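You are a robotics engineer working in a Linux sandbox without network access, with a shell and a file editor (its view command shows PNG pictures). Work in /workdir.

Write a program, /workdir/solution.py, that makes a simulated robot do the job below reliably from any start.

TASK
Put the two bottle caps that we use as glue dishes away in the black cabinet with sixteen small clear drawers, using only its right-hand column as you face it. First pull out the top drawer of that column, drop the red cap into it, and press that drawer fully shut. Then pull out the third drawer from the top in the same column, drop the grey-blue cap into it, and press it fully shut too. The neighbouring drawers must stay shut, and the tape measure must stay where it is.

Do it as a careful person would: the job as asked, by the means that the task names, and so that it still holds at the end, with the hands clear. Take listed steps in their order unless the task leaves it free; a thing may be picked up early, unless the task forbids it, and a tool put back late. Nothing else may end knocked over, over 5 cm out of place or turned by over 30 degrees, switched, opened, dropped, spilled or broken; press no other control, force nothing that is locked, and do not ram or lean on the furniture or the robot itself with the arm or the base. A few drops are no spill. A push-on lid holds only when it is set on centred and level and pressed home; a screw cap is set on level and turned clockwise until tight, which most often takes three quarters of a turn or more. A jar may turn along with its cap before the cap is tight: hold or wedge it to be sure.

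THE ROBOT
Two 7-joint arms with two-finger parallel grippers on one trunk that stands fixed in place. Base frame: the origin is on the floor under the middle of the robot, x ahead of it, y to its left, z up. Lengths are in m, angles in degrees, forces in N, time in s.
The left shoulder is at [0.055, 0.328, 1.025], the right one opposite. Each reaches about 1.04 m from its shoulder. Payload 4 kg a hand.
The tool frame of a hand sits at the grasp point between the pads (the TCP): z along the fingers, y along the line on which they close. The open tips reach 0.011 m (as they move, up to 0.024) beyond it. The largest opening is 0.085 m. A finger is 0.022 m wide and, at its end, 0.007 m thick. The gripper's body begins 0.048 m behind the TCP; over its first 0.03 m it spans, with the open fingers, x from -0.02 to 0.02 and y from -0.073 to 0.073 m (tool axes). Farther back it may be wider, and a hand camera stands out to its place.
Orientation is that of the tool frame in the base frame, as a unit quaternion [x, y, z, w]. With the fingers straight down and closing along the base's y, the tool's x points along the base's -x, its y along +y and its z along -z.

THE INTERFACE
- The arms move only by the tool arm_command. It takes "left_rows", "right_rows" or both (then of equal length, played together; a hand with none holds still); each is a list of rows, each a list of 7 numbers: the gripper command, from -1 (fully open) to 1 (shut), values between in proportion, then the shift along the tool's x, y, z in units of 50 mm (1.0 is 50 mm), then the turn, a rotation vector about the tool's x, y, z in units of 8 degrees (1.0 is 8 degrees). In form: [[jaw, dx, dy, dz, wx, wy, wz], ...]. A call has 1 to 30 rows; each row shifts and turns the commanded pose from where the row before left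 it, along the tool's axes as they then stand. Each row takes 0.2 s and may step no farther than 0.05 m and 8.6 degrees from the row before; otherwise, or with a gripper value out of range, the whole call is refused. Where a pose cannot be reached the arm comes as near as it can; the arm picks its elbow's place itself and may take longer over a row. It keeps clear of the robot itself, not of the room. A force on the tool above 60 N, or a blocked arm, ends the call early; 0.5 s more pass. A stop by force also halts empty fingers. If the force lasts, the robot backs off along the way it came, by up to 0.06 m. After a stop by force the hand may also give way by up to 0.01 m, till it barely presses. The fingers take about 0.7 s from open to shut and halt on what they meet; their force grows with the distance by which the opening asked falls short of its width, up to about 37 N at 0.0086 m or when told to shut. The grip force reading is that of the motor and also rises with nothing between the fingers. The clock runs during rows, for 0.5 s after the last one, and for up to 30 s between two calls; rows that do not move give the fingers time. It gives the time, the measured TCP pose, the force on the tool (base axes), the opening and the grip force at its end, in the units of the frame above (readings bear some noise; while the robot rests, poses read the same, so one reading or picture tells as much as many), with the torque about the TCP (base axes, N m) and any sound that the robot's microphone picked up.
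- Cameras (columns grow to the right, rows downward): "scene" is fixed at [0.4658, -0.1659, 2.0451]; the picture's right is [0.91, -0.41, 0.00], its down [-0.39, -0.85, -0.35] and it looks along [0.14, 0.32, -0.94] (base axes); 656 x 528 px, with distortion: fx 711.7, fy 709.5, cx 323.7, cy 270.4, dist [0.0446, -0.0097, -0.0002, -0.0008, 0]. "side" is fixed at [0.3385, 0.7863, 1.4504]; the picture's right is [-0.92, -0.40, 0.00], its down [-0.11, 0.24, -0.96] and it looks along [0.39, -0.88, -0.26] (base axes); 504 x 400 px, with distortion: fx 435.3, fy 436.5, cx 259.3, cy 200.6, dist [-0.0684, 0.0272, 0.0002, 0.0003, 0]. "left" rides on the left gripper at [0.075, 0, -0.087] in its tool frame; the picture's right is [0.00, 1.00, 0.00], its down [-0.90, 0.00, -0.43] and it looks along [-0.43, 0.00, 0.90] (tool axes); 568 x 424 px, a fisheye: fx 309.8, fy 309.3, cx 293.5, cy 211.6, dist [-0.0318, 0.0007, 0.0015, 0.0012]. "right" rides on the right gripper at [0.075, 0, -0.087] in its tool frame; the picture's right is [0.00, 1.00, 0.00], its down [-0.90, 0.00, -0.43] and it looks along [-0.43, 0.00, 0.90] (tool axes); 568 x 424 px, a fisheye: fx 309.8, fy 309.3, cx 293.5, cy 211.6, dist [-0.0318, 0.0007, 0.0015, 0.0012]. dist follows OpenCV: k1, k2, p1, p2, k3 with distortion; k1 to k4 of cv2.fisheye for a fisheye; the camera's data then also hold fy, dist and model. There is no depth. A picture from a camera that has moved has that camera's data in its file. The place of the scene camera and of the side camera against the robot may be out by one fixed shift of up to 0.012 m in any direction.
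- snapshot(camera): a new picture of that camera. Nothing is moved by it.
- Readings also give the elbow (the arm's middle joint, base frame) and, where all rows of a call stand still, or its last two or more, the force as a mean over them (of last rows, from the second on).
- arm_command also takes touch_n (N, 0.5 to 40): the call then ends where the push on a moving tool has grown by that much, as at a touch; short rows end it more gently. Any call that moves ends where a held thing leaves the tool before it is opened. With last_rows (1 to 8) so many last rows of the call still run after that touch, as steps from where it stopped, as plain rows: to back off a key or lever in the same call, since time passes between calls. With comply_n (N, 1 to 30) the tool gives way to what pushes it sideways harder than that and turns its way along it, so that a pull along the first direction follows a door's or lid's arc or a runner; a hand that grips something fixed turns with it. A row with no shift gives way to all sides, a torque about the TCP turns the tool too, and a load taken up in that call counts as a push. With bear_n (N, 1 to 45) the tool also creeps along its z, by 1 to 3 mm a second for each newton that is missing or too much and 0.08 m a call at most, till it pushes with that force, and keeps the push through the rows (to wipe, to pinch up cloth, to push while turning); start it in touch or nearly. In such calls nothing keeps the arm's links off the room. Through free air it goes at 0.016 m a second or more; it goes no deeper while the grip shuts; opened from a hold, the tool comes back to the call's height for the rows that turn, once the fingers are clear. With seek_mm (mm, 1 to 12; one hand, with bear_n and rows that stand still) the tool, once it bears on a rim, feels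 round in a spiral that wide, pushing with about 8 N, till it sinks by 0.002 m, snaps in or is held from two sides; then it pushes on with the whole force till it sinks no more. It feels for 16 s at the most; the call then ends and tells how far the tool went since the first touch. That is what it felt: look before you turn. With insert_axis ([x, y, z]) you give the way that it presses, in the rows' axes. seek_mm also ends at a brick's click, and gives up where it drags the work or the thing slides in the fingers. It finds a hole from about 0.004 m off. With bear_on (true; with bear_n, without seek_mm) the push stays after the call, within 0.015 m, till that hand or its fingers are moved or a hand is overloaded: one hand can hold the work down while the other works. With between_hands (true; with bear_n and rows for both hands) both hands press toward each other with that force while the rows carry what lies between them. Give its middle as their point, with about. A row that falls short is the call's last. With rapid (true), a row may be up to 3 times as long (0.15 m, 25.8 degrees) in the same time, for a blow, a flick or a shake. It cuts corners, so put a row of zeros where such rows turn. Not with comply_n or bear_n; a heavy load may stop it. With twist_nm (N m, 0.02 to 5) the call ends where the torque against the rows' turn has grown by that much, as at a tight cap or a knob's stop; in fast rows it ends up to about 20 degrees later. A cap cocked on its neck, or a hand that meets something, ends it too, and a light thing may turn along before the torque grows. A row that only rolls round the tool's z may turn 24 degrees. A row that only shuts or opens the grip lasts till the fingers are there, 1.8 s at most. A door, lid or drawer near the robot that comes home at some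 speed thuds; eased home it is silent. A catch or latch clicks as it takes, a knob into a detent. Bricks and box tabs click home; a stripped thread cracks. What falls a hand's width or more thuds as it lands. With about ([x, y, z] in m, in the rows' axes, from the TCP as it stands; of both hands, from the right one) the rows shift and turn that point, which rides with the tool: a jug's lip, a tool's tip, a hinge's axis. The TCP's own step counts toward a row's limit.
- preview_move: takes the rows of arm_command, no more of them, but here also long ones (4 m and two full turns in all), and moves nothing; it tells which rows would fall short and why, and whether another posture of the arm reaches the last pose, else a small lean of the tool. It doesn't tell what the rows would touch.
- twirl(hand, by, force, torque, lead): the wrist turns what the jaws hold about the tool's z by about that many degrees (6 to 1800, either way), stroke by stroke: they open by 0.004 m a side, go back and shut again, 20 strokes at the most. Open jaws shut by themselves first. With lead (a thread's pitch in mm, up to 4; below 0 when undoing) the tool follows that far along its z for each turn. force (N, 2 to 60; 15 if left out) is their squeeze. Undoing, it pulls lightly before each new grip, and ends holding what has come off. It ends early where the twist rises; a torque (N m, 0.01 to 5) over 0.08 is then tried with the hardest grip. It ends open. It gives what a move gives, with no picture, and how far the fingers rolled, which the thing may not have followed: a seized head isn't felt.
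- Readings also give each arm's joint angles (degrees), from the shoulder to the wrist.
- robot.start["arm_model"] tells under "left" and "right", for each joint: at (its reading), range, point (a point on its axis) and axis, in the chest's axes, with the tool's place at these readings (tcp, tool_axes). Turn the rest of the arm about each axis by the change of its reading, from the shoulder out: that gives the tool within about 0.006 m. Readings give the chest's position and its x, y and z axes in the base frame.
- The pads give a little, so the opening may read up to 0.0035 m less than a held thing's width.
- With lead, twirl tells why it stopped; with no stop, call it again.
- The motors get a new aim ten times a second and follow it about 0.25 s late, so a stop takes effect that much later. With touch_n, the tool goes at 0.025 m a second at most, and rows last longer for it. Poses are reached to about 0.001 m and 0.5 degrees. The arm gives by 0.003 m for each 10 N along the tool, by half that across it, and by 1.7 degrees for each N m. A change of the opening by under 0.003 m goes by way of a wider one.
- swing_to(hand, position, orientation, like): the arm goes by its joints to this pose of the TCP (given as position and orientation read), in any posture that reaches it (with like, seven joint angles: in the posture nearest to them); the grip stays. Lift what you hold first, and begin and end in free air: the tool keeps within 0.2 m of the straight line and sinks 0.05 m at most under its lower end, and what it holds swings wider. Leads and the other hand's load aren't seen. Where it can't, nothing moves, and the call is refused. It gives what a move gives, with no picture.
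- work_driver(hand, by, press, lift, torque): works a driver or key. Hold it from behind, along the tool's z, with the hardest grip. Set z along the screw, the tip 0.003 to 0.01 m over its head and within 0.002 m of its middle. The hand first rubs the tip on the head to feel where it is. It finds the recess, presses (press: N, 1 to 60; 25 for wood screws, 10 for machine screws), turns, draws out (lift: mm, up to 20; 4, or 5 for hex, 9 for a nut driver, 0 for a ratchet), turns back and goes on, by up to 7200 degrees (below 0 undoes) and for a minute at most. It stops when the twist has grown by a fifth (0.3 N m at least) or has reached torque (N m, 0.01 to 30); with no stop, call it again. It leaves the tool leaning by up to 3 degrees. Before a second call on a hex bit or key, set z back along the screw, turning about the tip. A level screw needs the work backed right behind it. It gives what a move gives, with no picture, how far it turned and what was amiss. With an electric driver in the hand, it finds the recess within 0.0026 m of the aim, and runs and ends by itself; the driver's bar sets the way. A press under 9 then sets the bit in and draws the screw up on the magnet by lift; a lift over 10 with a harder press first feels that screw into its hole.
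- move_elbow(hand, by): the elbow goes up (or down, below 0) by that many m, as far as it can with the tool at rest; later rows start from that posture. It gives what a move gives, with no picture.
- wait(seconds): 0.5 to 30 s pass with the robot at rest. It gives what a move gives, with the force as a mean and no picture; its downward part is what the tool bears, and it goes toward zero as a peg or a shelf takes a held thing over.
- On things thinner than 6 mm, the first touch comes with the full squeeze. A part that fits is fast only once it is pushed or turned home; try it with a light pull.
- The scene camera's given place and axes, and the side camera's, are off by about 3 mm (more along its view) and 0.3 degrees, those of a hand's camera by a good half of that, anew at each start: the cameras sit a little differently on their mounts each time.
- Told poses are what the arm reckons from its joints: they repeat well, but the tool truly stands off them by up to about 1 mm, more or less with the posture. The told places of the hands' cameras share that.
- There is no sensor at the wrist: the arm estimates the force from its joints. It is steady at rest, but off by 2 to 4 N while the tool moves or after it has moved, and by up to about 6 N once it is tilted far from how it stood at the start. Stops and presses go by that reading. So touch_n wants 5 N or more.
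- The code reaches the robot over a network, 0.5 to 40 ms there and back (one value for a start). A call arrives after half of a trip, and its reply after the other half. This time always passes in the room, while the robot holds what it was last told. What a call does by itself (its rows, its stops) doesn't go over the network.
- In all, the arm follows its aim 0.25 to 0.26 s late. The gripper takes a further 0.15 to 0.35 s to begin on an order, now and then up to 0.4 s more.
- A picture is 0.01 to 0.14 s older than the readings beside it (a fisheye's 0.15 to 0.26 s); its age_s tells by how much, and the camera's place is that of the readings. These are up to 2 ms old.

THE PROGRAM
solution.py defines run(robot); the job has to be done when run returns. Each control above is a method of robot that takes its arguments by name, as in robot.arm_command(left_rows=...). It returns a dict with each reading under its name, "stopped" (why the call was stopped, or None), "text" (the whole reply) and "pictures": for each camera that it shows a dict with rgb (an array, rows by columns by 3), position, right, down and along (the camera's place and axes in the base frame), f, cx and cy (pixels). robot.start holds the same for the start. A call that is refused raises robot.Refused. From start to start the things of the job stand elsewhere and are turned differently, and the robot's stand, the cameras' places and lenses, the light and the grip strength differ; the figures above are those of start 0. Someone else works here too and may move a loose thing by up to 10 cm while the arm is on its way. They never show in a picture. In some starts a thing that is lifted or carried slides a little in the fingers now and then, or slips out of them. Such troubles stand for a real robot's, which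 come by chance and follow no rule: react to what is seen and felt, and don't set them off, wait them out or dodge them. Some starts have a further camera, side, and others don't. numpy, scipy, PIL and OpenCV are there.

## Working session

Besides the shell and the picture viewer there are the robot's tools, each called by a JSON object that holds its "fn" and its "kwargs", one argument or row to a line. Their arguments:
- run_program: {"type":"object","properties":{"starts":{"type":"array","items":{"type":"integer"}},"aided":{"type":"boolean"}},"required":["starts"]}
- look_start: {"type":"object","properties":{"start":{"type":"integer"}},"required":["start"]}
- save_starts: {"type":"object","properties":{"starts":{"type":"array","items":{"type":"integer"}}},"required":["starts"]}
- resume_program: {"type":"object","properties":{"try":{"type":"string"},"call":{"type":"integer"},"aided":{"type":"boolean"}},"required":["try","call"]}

Start 0 reads:
clock: 0.0
left_position: [0.3733, 0.3354, 1.1292]
left_orientation: [0.0, 1.0, 0.001, -0.001]
left_wrist_force: [0.0, 0.0, 0.0]
left_wrist_torque: [0.0, 0.0, 0.0]
left_width: 0.0853
left_grip_force: 0.0
left_joint angles: [-107.6, -17.5, -80.6, 89.8, -17.1, 93.0, -153.5]
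left_elbow: [0.0901, 0.2009, 1.4241]
right_position: [0.3735, -0.3359, 1.1291]
right_orientation: [0.0, 1.0, 0.0, -0.001]
right_wrist_force: [0.0, 0.0, 0.0]
right_wrist_torque: [0.0, 0.0, 0.0]
right_width: 0.0853
right_grip_force: 0.0
right_joint angles: [-70.4, 25.3, -101.7, 89.8, 24.8, 95.2, 149.9]
right_elbow: [0.106, -0.4981, 1.408]
chest position: [0.0, 0.0, 1.0249]
chest axes: [[1.0, 0.0, 0.0], [0.0, 1.0, 0.0], [0.0, 0.0, 1.0]]
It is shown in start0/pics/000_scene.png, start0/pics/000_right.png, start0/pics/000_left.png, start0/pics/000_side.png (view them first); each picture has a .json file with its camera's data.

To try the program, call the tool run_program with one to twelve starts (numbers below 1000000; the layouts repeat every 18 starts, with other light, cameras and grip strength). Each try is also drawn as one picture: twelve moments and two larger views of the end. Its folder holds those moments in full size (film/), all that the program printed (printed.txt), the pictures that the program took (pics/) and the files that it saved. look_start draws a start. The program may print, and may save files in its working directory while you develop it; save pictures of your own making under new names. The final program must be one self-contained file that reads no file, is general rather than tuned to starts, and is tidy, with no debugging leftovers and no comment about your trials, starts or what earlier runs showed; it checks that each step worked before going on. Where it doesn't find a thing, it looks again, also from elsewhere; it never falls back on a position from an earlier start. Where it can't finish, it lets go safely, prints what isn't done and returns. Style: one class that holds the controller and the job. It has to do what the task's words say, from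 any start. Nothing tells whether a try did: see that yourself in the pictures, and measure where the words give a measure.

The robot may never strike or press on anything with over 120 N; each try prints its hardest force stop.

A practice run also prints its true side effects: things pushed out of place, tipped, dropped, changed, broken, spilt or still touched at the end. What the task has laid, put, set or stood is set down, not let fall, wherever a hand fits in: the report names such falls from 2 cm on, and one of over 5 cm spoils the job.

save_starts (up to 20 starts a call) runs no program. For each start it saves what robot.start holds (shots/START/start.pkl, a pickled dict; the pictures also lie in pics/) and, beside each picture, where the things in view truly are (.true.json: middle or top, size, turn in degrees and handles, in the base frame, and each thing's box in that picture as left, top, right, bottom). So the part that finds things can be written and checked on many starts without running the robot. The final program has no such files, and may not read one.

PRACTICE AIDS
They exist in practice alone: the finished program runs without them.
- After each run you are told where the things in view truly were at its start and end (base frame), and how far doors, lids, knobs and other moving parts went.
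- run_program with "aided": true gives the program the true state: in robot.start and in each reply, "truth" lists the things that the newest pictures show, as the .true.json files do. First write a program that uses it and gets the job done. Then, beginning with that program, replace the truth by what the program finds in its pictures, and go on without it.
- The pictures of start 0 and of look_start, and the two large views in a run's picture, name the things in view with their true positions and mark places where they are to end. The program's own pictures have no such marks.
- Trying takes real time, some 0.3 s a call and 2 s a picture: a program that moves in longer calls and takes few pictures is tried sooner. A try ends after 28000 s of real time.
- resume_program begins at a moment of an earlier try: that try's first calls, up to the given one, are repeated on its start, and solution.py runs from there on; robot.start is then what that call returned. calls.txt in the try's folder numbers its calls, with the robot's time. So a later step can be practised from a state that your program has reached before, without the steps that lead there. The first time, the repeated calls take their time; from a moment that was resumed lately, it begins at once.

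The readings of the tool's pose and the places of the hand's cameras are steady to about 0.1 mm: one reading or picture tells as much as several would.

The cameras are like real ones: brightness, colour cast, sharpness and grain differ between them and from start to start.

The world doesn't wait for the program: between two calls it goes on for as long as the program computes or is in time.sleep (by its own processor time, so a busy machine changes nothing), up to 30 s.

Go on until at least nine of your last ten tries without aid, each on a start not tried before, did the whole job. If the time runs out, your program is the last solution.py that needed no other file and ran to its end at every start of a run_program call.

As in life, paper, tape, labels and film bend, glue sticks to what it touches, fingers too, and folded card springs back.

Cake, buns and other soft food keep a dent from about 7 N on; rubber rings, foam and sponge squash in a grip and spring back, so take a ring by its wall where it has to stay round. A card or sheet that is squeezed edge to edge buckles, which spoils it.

```bash
cd /workdir; ls -laR . | head -60; cat start0/pics/*.json; nproc; free -g; python3 -V; pip list 2>/dev/null
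```

```text
.:
total 16
drwxr-xr-x  4 agent agent 4096 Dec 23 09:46 .
drwxr-xr-x 22 root  root  4096 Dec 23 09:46 ..
drwxr-xr-x  2 agent agent 4096 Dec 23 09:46 pics
drwxr-xr-x  3 agent agent 4096 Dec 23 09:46 start0

./pics:
total 8
drwxr-xr-x 2 agent agent 4096 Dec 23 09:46 .
drwxr-xr-x 4 agent agent 4096 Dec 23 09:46 ..

./start0:
total 12
drwxr-xr-x 3 agent agent 4096 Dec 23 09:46 .
drwxr-xr-x 4 agent agent 4096 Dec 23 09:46 ..
drwxr-xr-x 2 agent agent 4096 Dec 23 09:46 pics

./start0/pics:
total 1512
drwxr-xr-x 2 agent agent   4096 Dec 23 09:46 .
drwxr-xr-x 3 agent agent   4096 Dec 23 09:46 ..
-rw-r--r-- 1 agent agent    270 Jan  1  1970 000_left.json
-rw-r--r-- 1 agent agent 358867 Jan  1  1970 000_left.png
-rw-r--r-- 1 agent agent    273 Jan  1  1970 000_right.json
-rw-r--r-- 1 agent agent 338361 Jan  1  1970 000_right.png
-rw-r--r-- 1 agent agent    277 Jan  1  1970 000_scene.json
-rw-r--r-- 1 agent agent 528604 Jan  1  1970 000_scene.png
-rw-r--r-- 1 agent agent    277 Jan  1  1970 000_side.json
-rw-r--r-- 1 agent agent 287939 Jan  1  1970 000_side.png
{"position": [0.2989, 0.3352, 1.217], "right": [0.0025, 1.0, 0.0026], "down": [0.9034, -0.0034, 0.4289], "along": [0.4289, 0.0014, -0.9034], "f": 309.8, "cx": 293.5, "cy": 211.6, "fy": 309.3, "dist": [-0.0318, 0.0007, 0.0015, 0.0012], "model": "fisheye", "age_s": 0.184}{"position": [0.2989, -0.3355, 1.2157], "right": [0.0023, 1.0, 0.0002], "down": [0.9033, -0.0021, 0.4289], "along": [0.4289, -0.0009, -0.9033], "f": 309.8, "cx": 293.5, "cy": 211.6, "fy": 309.3, "dist": [-0.0318, 0.0007, 0.0015, 0.0012], "model": "fisheye", "age_s": 0.195}{"position": [0.4658, -0.1659, 2.0451], "right": [0.9108, -0.413, 0.0], "down": [-0.3868, -0.853, -0.3505], "along": [0.1448, 0.3192, -0.9366], "f": 711.7, "cx": 323.7, "cy": 270.4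, "fy": 709.5, "dist": [0.0446, -0.0097, -0.0002, -0.0008, 0], "model": "radial", "age_s": 0.037}{"position": [0.3385, 0.7863, 1.4504], "right": [-0.9158, -0.4017, 0.0], "down": [-0.1061, 0.2419, -0.9645], "along": [0.3874, -0.8833, -0.2641], "f": 435.3, "cx": 259.3, "cy": 200.6, "fy": 436.5, "dist": [-0.0684, 0.0272, 0.0002, 0.0003, 0], "model": "radial", "age_s": 0.065}2
               total        used        free      shared  buff/cache   available
Mem:               3           0           3           0           0           3
Swap:              0           0           0
Python 3.13.15
```

View /workdir/start0/pics/000_scene.png

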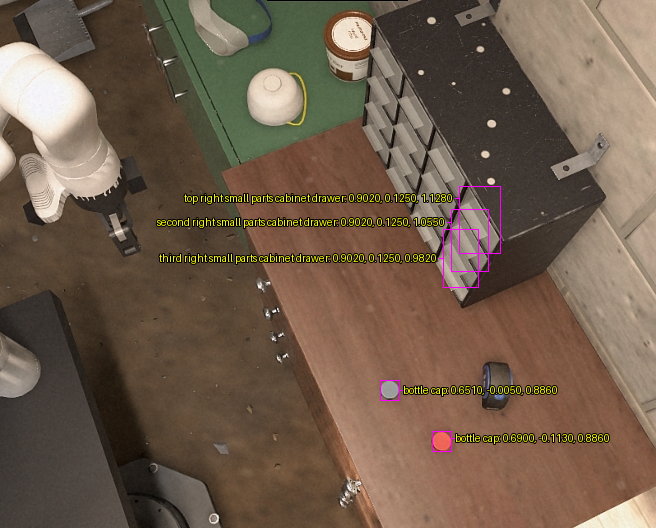

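View /workdir/start0/pics/000_right.png

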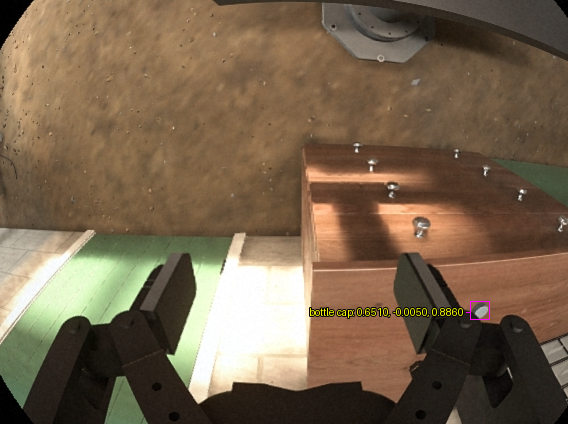

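View /workdir/start0/pics/000_left.png

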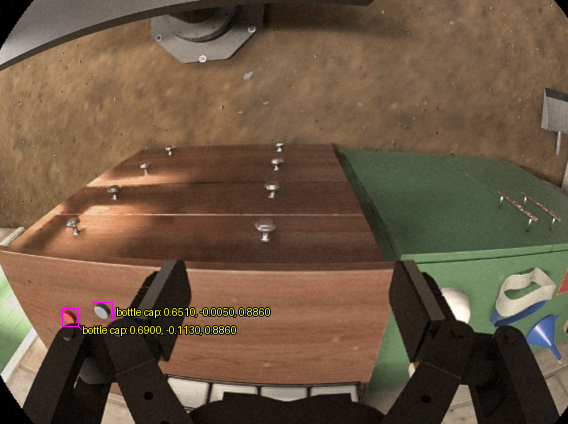

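View /workdir/start0/pics/000_side.png

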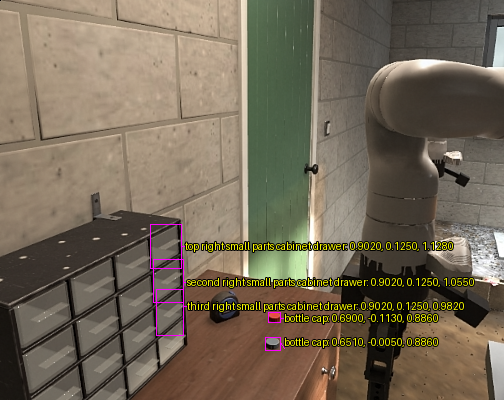

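{"fn": "save_starts", "kwargs": {
  "starts": [0,1,2,3,4,5,6,7,8,9,10,11,12,13,14,15,16,17]
}}

```text
shots/0: start.pkl, pics/000_scene.true.json, pics/000_right.true.json, pics/000_left.true.json, pics/000_side.true.json
shots/1: start.pkl, pics/000_scene.true.json, pics/000_right.true.json, pics/000_left.true.json, pics/000_side.true.json
shots/2: start.pkl, pics/000_scene.true.json, pics/000_right.true.json, pics/000_left.true.json, pics/000_side.true.json
shots/3: start.pkl, pics/000_scene.true.json, pics/000_right.true.json, pics/000_left.true.json, pics/000_side.true.json
shots/4: start.pkl, pics/000_scene.true.json, pics/000_right.true.json, pics/000_left.true.json, pics/000_side.true.json
shots/5: start.pkl, pics/000_scene.true.json, pics/000_right.true.json, pics/000_left.true.json, pics/000_side.true.json
shots/6: start.pkl, pics/000_scene.true.json, pics/000_right.true.json, pics/000_left.true.json, pics/000_side.true.json
shots/7: start.pkl, pics/000_scene.true.json, pics/000_right.true.json, pics/000_left.true.json, pics/000_side.true.json
shots/8: start.pkl, pics/000_scene.true.json, pics/000_right.true.json, pics/000_left.true.json, pics/000_side.true.json
shots/9: start.pkl, pics/000_scene.true.json, pics/000_right.true.json, pics/000_left.true.json, pics/000_side.true.json
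shots/10: start.pkl, pics/000_scene.true.json, pics/000_right.true.json, pics/000_left.true.json, pics/000_side.true.json
shots/11: start.pkl, pics/000_scene.true.json, pics/000_right.true.json, pics/000_left.true.json, pics/000_side.true.json
shots/12: start.pkl, pics/000_scene.true.json, pics/000_right.true.json, pics/000_left.true.json, pics/000_side.true.json
shots/13: start.pkl, pics/000_scene.true.json, pics/000_right.true.json, pics/000_left.true.json, pics/000_side.true.json
shots/14: start.pkl, pics/000_scene.true.json, pics/000_right.true.json, pics/000_left.true.json, pics/000_side.true.json
shots/15: start.pkl, pics/000_scene.true.json, pics/000_right.true.json, pics/000_left.true.json, pics/000_side.true.json
shots/16: start.pkl, pics/000_scene.true.json, pics/000_right.true.json, pics/000_left.true.json, pics/000_side.true.json
shots/17: start.pkl, pics/000_scene.true.json, pics/000_right.true.json, pics/000_left.true.json, pics/000_side.true.json
```

```bash
cd /workdir; ls -R shots/0 shots/1; for f in shots/0/pics/*.true.json; do echo $f; cat $f; echo; done; python3 -c "
import pickle
d=pickle.load(open('shots/0/start.pkl','rb'))
for k,v in d.items():
    if k=='pictures':
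        for c,p in v.items(): print(c,{kk:(vv if kk!='rgb' else vv.shape) for kk,vv in p.items()})
    else: print(k,':',v)
"
```

```text
shots/0:
pics
start.pkl

shots/0/pics:
000_left.json
000_left.png
000_left.true.json
000_right.json
000_right.png
000_right.true.json
000_scene.json
000_scene.png
000_scene.true.json
000_side.json
000_side.png
000_side.true.json

shots/1:
pics
start.pkl

shots/1/pics:
000_left.json
000_left.png
000_left.true.json
000_right.json
000_right.png
000_right.true.json
000_scene.json
000_scene.png
000_scene.true.json
000_side.json
000_side.png
000_side.true.json
shots/0/pics/000_left.true.json
{"time_s": 0.0, "things": [{"name": "top right small parts cabinet drawer", "centre": [0.902, 0.125, 1.128], "handles": [[0.819, 0.125, 1.143]], "moves": "slides", "axis": [-1.0, 0.0, 0.0], "now": 0.0, "shut_open": [0.0, 0.125]}, {"name": "bottle cap", "centre": [0.69, -0.113, 0.886], "size": [0.031, 0.03, 0.012], "yaw": 39.0, "tilt": 0, "foot_top_z": [0.88, 0.892], "box": [62, 308, 78, 326]}, {"name": "third right small parts cabinet drawer", "centre": [0.902, 0.125, 0.982], "handles": [[0.819, 0.125, 0.997]], "moves": "slides", "axis": [-1.0, 0.0, 0.0], "now": 0.0, "shut_open": [0.0, 0.125]}, {"name": "bottle cap", "centre": [0.651, -0.005, 0.886], "size": [0.031, 0.03, 0.012], "yaw": -159.0, "tilt": 0, "foot_top_z": [0.88, 0.892], "box": [93, 302, 112, 321]}, {"name": "second right small parts cabinet drawer", "centre": [0.902, 0.125, 1.055], "handles": [[0.819, 0.125, 1.07]], "moves": "slides", "axis": [-1.0, 0.0, 0.0], "now": 0.0, "shut_open": [0.0, 0.125]}]}
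shots/0/pics/000_right.true.json
{"time_s": 0.0, "things": [{"name": "top right small parts cabinet drawer", "centre": [0.902, 0.125, 1.128], "handles": [[0.819, 0.125, 1.143]], "moves": "slides", "axis": [-1.0, 0.0, 0.0], "now": 0.0, "shut_open": [0.0, 0.125]}, {"name": "bottle cap", "centre": [0.69, -0.113, 0.886], "size": [0.031, 0.03, 0.012], "yaw": 39.0, "tilt": 0, "foot_top_z": [0.88, 0.892]}, {"name": "third right small parts cabinet drawer", "centre": [0.902, 0.125, 0.982], "handles": [[0.819, 0.125, 0.997]], "moves": "slides", "axis": [-1.0, 0.0, 0.0], "now": 0.0, "shut_open": [0.0, 0.125]}, {"name": "bottle cap", "centre": [0.651, -0.005, 0.886], "size": [0.031, 0.03, 0.012], "yaw": -159.0, "tilt": 0, "foot_top_z": [0.88, 0.892], "box": [470, 301, 489, 319]}, {"name": "second right small parts cabinet drawer", "centre": [0.902, 0.125, 1.055], "handles": [[0.819, 0.125, 1.07]], "moves": "slides", "axis": [-1.0, 0.0, 0.0], "now": 0.0, "shut_open": [0.0, 0.125]}]}
shots/0/pics/000_scene.true.json
{"time_s": 0.0, "things": [{"name": "top right small parts cabinet drawer", "centre": [0.902, 0.125, 1.128], "handles": [[0.819, 0.125, 1.143]], "moves": "slides", "axis": [-1.0, 0.0, 0.0], "now": 0.0, "shut_open": [0.0, 0.125], "box": [459, 186, 500, 253]}, {"name": "bottle cap", "centre": [0.69, -0.113, 0.886], "size": [0.031, 0.03, 0.012], "yaw": 39.0, "tilt": 0, "foot_top_z": [0.88, 0.892], "box": [432, 431, 451, 451]}, {"name": "third right small parts cabinet drawer", "centre": [0.902, 0.125, 0.982], "handles": [[0.819, 0.125, 0.997]], "moves": "slides", "axis": [-1.0, 0.0, 0.0], "now": 0.0, "shut_open": [0.0, 0.125], "box": [443, 229, 478, 287]}, {"name": "bottle cap", "centre": [0.651, -0.005, 0.886], "size": [0.031, 0.03, 0.012], "yaw": -159.0, "tilt": 0, "foot_top_z":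 [0.88, 0.892], "box": [380, 380, 399, 400]}, {"name": "second right small parts cabinet drawer", "centre": [0.902, 0.125, 1.055], "handles": [[0.819, 0.125, 1.07]], "moves": "slides", "axis": [-1.0, 0.0, 0.0], "now": 0.0, "shut_open": [0.0, 0.125], "box": [451, 209, 488, 271]}]}
shots/0/pics/000_side.true.json
{"time_s": 0.0, "things": [{"name": "top right small parts cabinet drawer", "centre": [0.902, 0.125, 1.128], "handles": [[0.819, 0.125, 1.143]], "moves": "slides", "axis": [-1.0, 0.0, 0.0], "now": 0.0, "shut_open": [0.0, 0.125], "box": [150, 224, 181, 268]}, {"name": "bottle cap", "centre": [0.69, -0.113, 0.886], "size": [0.031, 0.03, 0.012], "yaw": 39.0, "tilt": 0, "foot_top_z": [0.88, 0.892], "box": [268, 312, 280, 322]}, {"name": "third right small parts cabinet drawer", "centre": [0.902, 0.125, 0.982], "handles": [[0.819, 0.125, 0.997]], "moves": "slides", "axis": [-1.0, 0.0, 0.0], "now": 0.0, "shut_open": [0.0, 0.125], "box": [156, 289, 183, 335]}, {"name": "bottle cap", "centre": [0.651, -0.005, 0.886], "size": [0.031, 0.03, 0.012], "yaw": -159.0, "tilt": 0, "foot_top_z": [0.88, 0.892], "box": [265, 337, 280, 350]}, {"name": "second right small parts cabinet drawer", "centre": [0.902, 0.125, 1.055], "handles": [[0.819, 0.125, 1.07]], "moves": "slides", "axis": [-1.0, 0.0, 0.0], "now": 0.0, "shut_open": [0.0, 0.125], "box": [153, 259, 183, 302]}]}
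stopped : None
text : clock: 0.0
left_position: [0.3733, 0.3354, 1.1292]
left_orientation: [0.0, 1.0, 0.001, -0.001]
left_wrist_force: [0.0, 0.0, 0.0]
left_wrist_torque: [0.0, 0.0, 0.0]
left_width: 0.0853
left_grip_force: 0.0
left_joint angles: [-107.6, -17.5, -80.6, 89.8, -17.1, 93.0, -153.5]
left_elbow: [0.0901, 0.2009, 1.4241]
right_position: [0.3735, -0.3359, 1.1291]
right_orientation: [0.0, 1.0, 0.0, -0.001]
right_wrist_force: [0.0, 0.0, 0.0]
right_wrist_torque: [0.0, 0.0, 0.0]
right_width: 0.0853
right_grip_force: 0.0
right_joint angles: [-70.4, 25.3, -101.7, 89.8, 24.8, 95.2, 149.9]
right_elbow: [0.106, -0.4981, 1.408]
chest position: [0.0, 0.0, 1.0249]
chest axes: [[1.0, 0.0, 0.0], [0.0, 1.0, 0.0], [0.0, 0.0, 1.0]]
clock : 0.0
left_position : [0.3733, 0.3354, 1.1292]
left_orientation : [0.0, 1.0, 0.001, -0.001]
left_wrist_force : [0.0, 0.0, 0.0]
left_wrist_torque : [0.0, 0.0, 0.0]
left_width : 0.0853
left_grip_force : 0.0
left_joint angles : [-107.6, -17.5, -80.6, 89.8, -17.1, 93.0, -153.5]
left_elbow : [0.0901, 0.2009, 1.4241]
right_position : [0.3735, -0.3359, 1.1291]
right_orientation : [0.0, 1.0, 0.0, -0.001]
right_wrist_force : [0.0, 0.0, 0.0]
right_wrist_torque : [0.0, 0.0, 0.0]
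right_width : 0.0853
right_grip_force : 0.0
right_joint angles : [-70.4, 25.3, -101.7, 89.8, 24.8, 95.2, 149.9]
right_elbow : [0.106, -0.4981, 1.408]
chest position : [0.0, 0.0, 1.0249]
chest axes : [[1.0, 0.0, 0.0], [0.0, 1.0, 0.0], [0.0, 0.0, 1.0]]
scene {'position': array([ 0.4658, -0.1659,  2.0451]), 'right': array([ 0.9108, -0.413 ,  0.    ]), 'down': array([-0.3868, -0.853 , -0.3505]), 'along': array([ 0.1448,  0.3192, -0.9366]), 'f': 711.7, 'cx': 323.7, 'cy': 270.4, 'fy': 709.5, 'dist': array([ 0.0446, -0.0097, -0.0002, -0.0008,  0.    ]), 'model': 'radial', 'age_s': 0.037, 'rgb': (528, 656, 3)}
right {'position': array([ 0.2989, -0.3355,  1.2157]), 'right': array([2.3e-03, 1.0e+00, 2.0e-04]), 'down': array([ 0.9033, -0.0021,  0.4289]), 'along': array([ 4.289e-01, -9.000e-04, -9.033e-01]), 'f': 309.8, 'cx': 293.5, 'cy': 211.6, 'fy': 309.3, 'dist': array([-0.0318,  0.0007,  0.0015,  0.0012]), 'model': 'fisheye', 'age_s': 0.195, 'rgb': (424, 568, 3)}
left {'position': array([0.2989, 0.3352, 1.217 ]), 'right': array([0.0025, 1.    , 0.0026]), 'down': array([ 0.9034, -0.0034,  0.4289]), 'along': array([ 0.4289,  0.0014, -0.9034]), 'f': 309.8, 'cx': 293.5, 'cy': 211.6, 'fy': 309.3, 'dist': array([-0.0318,  0.0007,  0.0015,  0.0012]), 'model': 'fisheye', 'age_s': 0.184, 'rgb': (424, 568, 3)}
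side {'position': array([0.3385, 0.7863, 1.4504]), 'right': array([-0.9158, -0.4017,  0.    ]), 'down': array([-0.1061,  0.2419, -0.9645]), 'along': array([ 0.3874, -0.8833, -0.2641]), 'f': 435.3, 'cx': 259.3, 'cy': 200.6, 'fy': 436.5, 'dist': array([-0.0684,  0.0272,  0.0002,  0.0003,  0.    ]), 'model': 'radial', 'age_s': 0.065, 'rgb': (400, 504, 3)}
arm_model : {'left': {'at': [-107.58, -17.49, -80.61, 89.81, -17.13, 92.99, -153.48], 'range': [[-175.0, 175.0], [-126.0, 126.0], [-175.0, 175.0], [2.0, 145.0], [-175.0, 175.0], [-117.0, 117.0], [-175.0, 175.0]], 'point': [[0.06, 0.33, -0.1284], [0.0549, 0.3284, 0.0], [0.0679, 0.2662, 0.2007], [0.0898, 0.2005, 0.3994], [0.2789, 0.2879, 0.4084], [0.3737, 0.3349, 0.4139], [0.3736, 0.3351, 0.2465]], 'axis': [[0.0, 0.0, -1.0], [-0.9533, -0.302, 0.0], [0.0907, -0.2865, 0.9538], [-0.4396, 0.8478, 0.2965], [0.8939, 0.4453, 0.0522], [-0.446, 0.895, 0.0025], [-0.0011, 0.0023, -1.0]], 'slides': [False, False, False, False, False, False, False], 'tcp': [0.3734, 0.3355, 0.1044], 'tool_axes': [[-1.0, 0.0006, 0.0011], [0.0006, 1.0, 0.0023], [-0.0011, 0.0023, -1.0]]}, 'right': {'at': [-70.39, 25.28, -101.66, 89.81, 24.79, 95.17, 149.86], 'range': [[-175.0, 175.0], [-126.0, 126.0], [-175.0, 175.0], [2.0, 145.0], [-175.0, 175.0], [-117.0, 117.0], [-175.0, 175.0]], 'point': [[0.06, -0.33, -0.1284], [0.0549, -0.3318, 0.0], [0.0791, -0.4186, 0.1902], [0.1061, -0.4983, 0.3831], [0.2826, -0.3893, 0.4044], [0.3738, -0.3362, 0.4139], [0.3735, -0.336, 0.2464]], 'axis': [[0.0, 0.0, 1.0], [0.942, 0.3357, 0.0], [-0.1433, 0.4022, -0.9043], [-0.4877, 0.7664, 0.4182], [-0.8616, -0.4996, -0.0893], [-0.5017, 0.8651, 0.0007], [0.001, -0.0002, 1.0]], 'slides': [False, False, False, False, False, False, False], 'tcp': [0.3734, -0.336, 0.1044], 'tool_axes': [[-1.0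, 0.0005, 0.001], [0.0005, 1.0, 0.0002], [-0.001, 0.0002, -1.0]]}}
```

```bash
cd /workdir; cat > summ.py <<'E'
import pickle,json,numpy as np,cv2,glob,sys
np.set_printoptions(precision=3,suppress=True)
for s in range(18):
    d=pickle.load(open(f'shots/{s}/start.pkl','rb'))
    t=json.load(open(f'shots/{s}/pics/000_scene.true.json'))['things']
    print(s,list(d['pictures']),d['left_position'],d['right_position'],d['chest position'],'scene',d['pictures']['scene']['position'],d['pictures']['scene']['rgb'].shape,d['pictures']['scene']['f'],d['pictures']['right']['model'],d['pictures']['right']['f'],d['pictures']['right']['rgb'].shape)
    for x in t:
        if 'second' in x['name']: continue
        print('    ',x['name'][:12],x['centre'],x.get('handles',''),x.get('axis',''),x.get('size',''),x.get('shut_open',''),x.get('foot_top_z',''),x.get('box'))
ims=[]
for s in range(18):
    im=cv2.imread(f'shots/{s}/pics/000_scene.png'); im=cv2.resize(im,(600,480)); cv2.putText(im,str(s),(10,30),0,1,(0,255,255),2); ims.append(im)
for k in range(3):
    cv2.imwrite(f'pics/sheet{k}.png',np.vstack([np.hstack(ims[k*6:k*6+3]),np.hstack(ims[k*6+3:k*6+6])]))
E
python3 summ.py
```

```text
0 ['scene', 'right', 'left', 'side'] [0.3733, 0.3354, 1.1292] [0.3735, -0.3359, 1.1291] [0.0, 0.0, 1.0249] scene [ 0.466 -0.166  2.045] (528, 656, 3) 711.7 fisheye 309.8 (424, 568, 3)
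     top right sm [0.902, 0.125, 1.128] [[0.819, 0.125, 1.143]] [-1.0, 0.0, 0.0]  [0.0, 0.125]  [459, 186, 500, 253]
     bottle cap [0.69, -0.113, 0.886]   [0.031, 0.03, 0.012]  [0.88, 0.892] [432, 431, 451, 451]
     third right  [0.902, 0.125, 0.982] [[0.819, 0.125, 0.997]] [-1.0, 0.0, 0.0]  [0.0, 0.125]  [443, 229, 478, 287]
     bottle cap [0.651, -0.005, 0.886]   [0.031, 0.03, 0.012]  [0.88, 0.892] [380, 380, 399, 400]
1 ['scene', 'right', 'left', 'side'] [0.3738, 0.3352, 1.1295] [0.3739, -0.335, 1.1296] [0.0002, -0.0001, 1.0249] scene [0.358 0.063 1.989] (528, 656, 3) 711.7 fisheye 309.8 (424, 568, 3)
     top right sm [0.652, 0.175, 1.128] [[0.569, 0.175, 1.143]] [-1.0, 0.0, 0.0]  [0.0, 0.125]  [434, 169, 476, 241]
     bottle cap [0.456, -0.083, 0.886]   [0.031, 0.03, 0.012]  [0.88, 0.892] [410, 414, 431, 435]Traceback (most recent call last):
  File "/workdir/summ.py", line 9, in <module>
    print('    ',x['name'][:12],x['centre'],x.get('handles',''),x.get('axis',''),x.get('size',''),x.get('shut_open',''),x.get('foot_top_z',''),x.get('box'))
                                ~^^^^^^^^^^
KeyError: 'centre'
```

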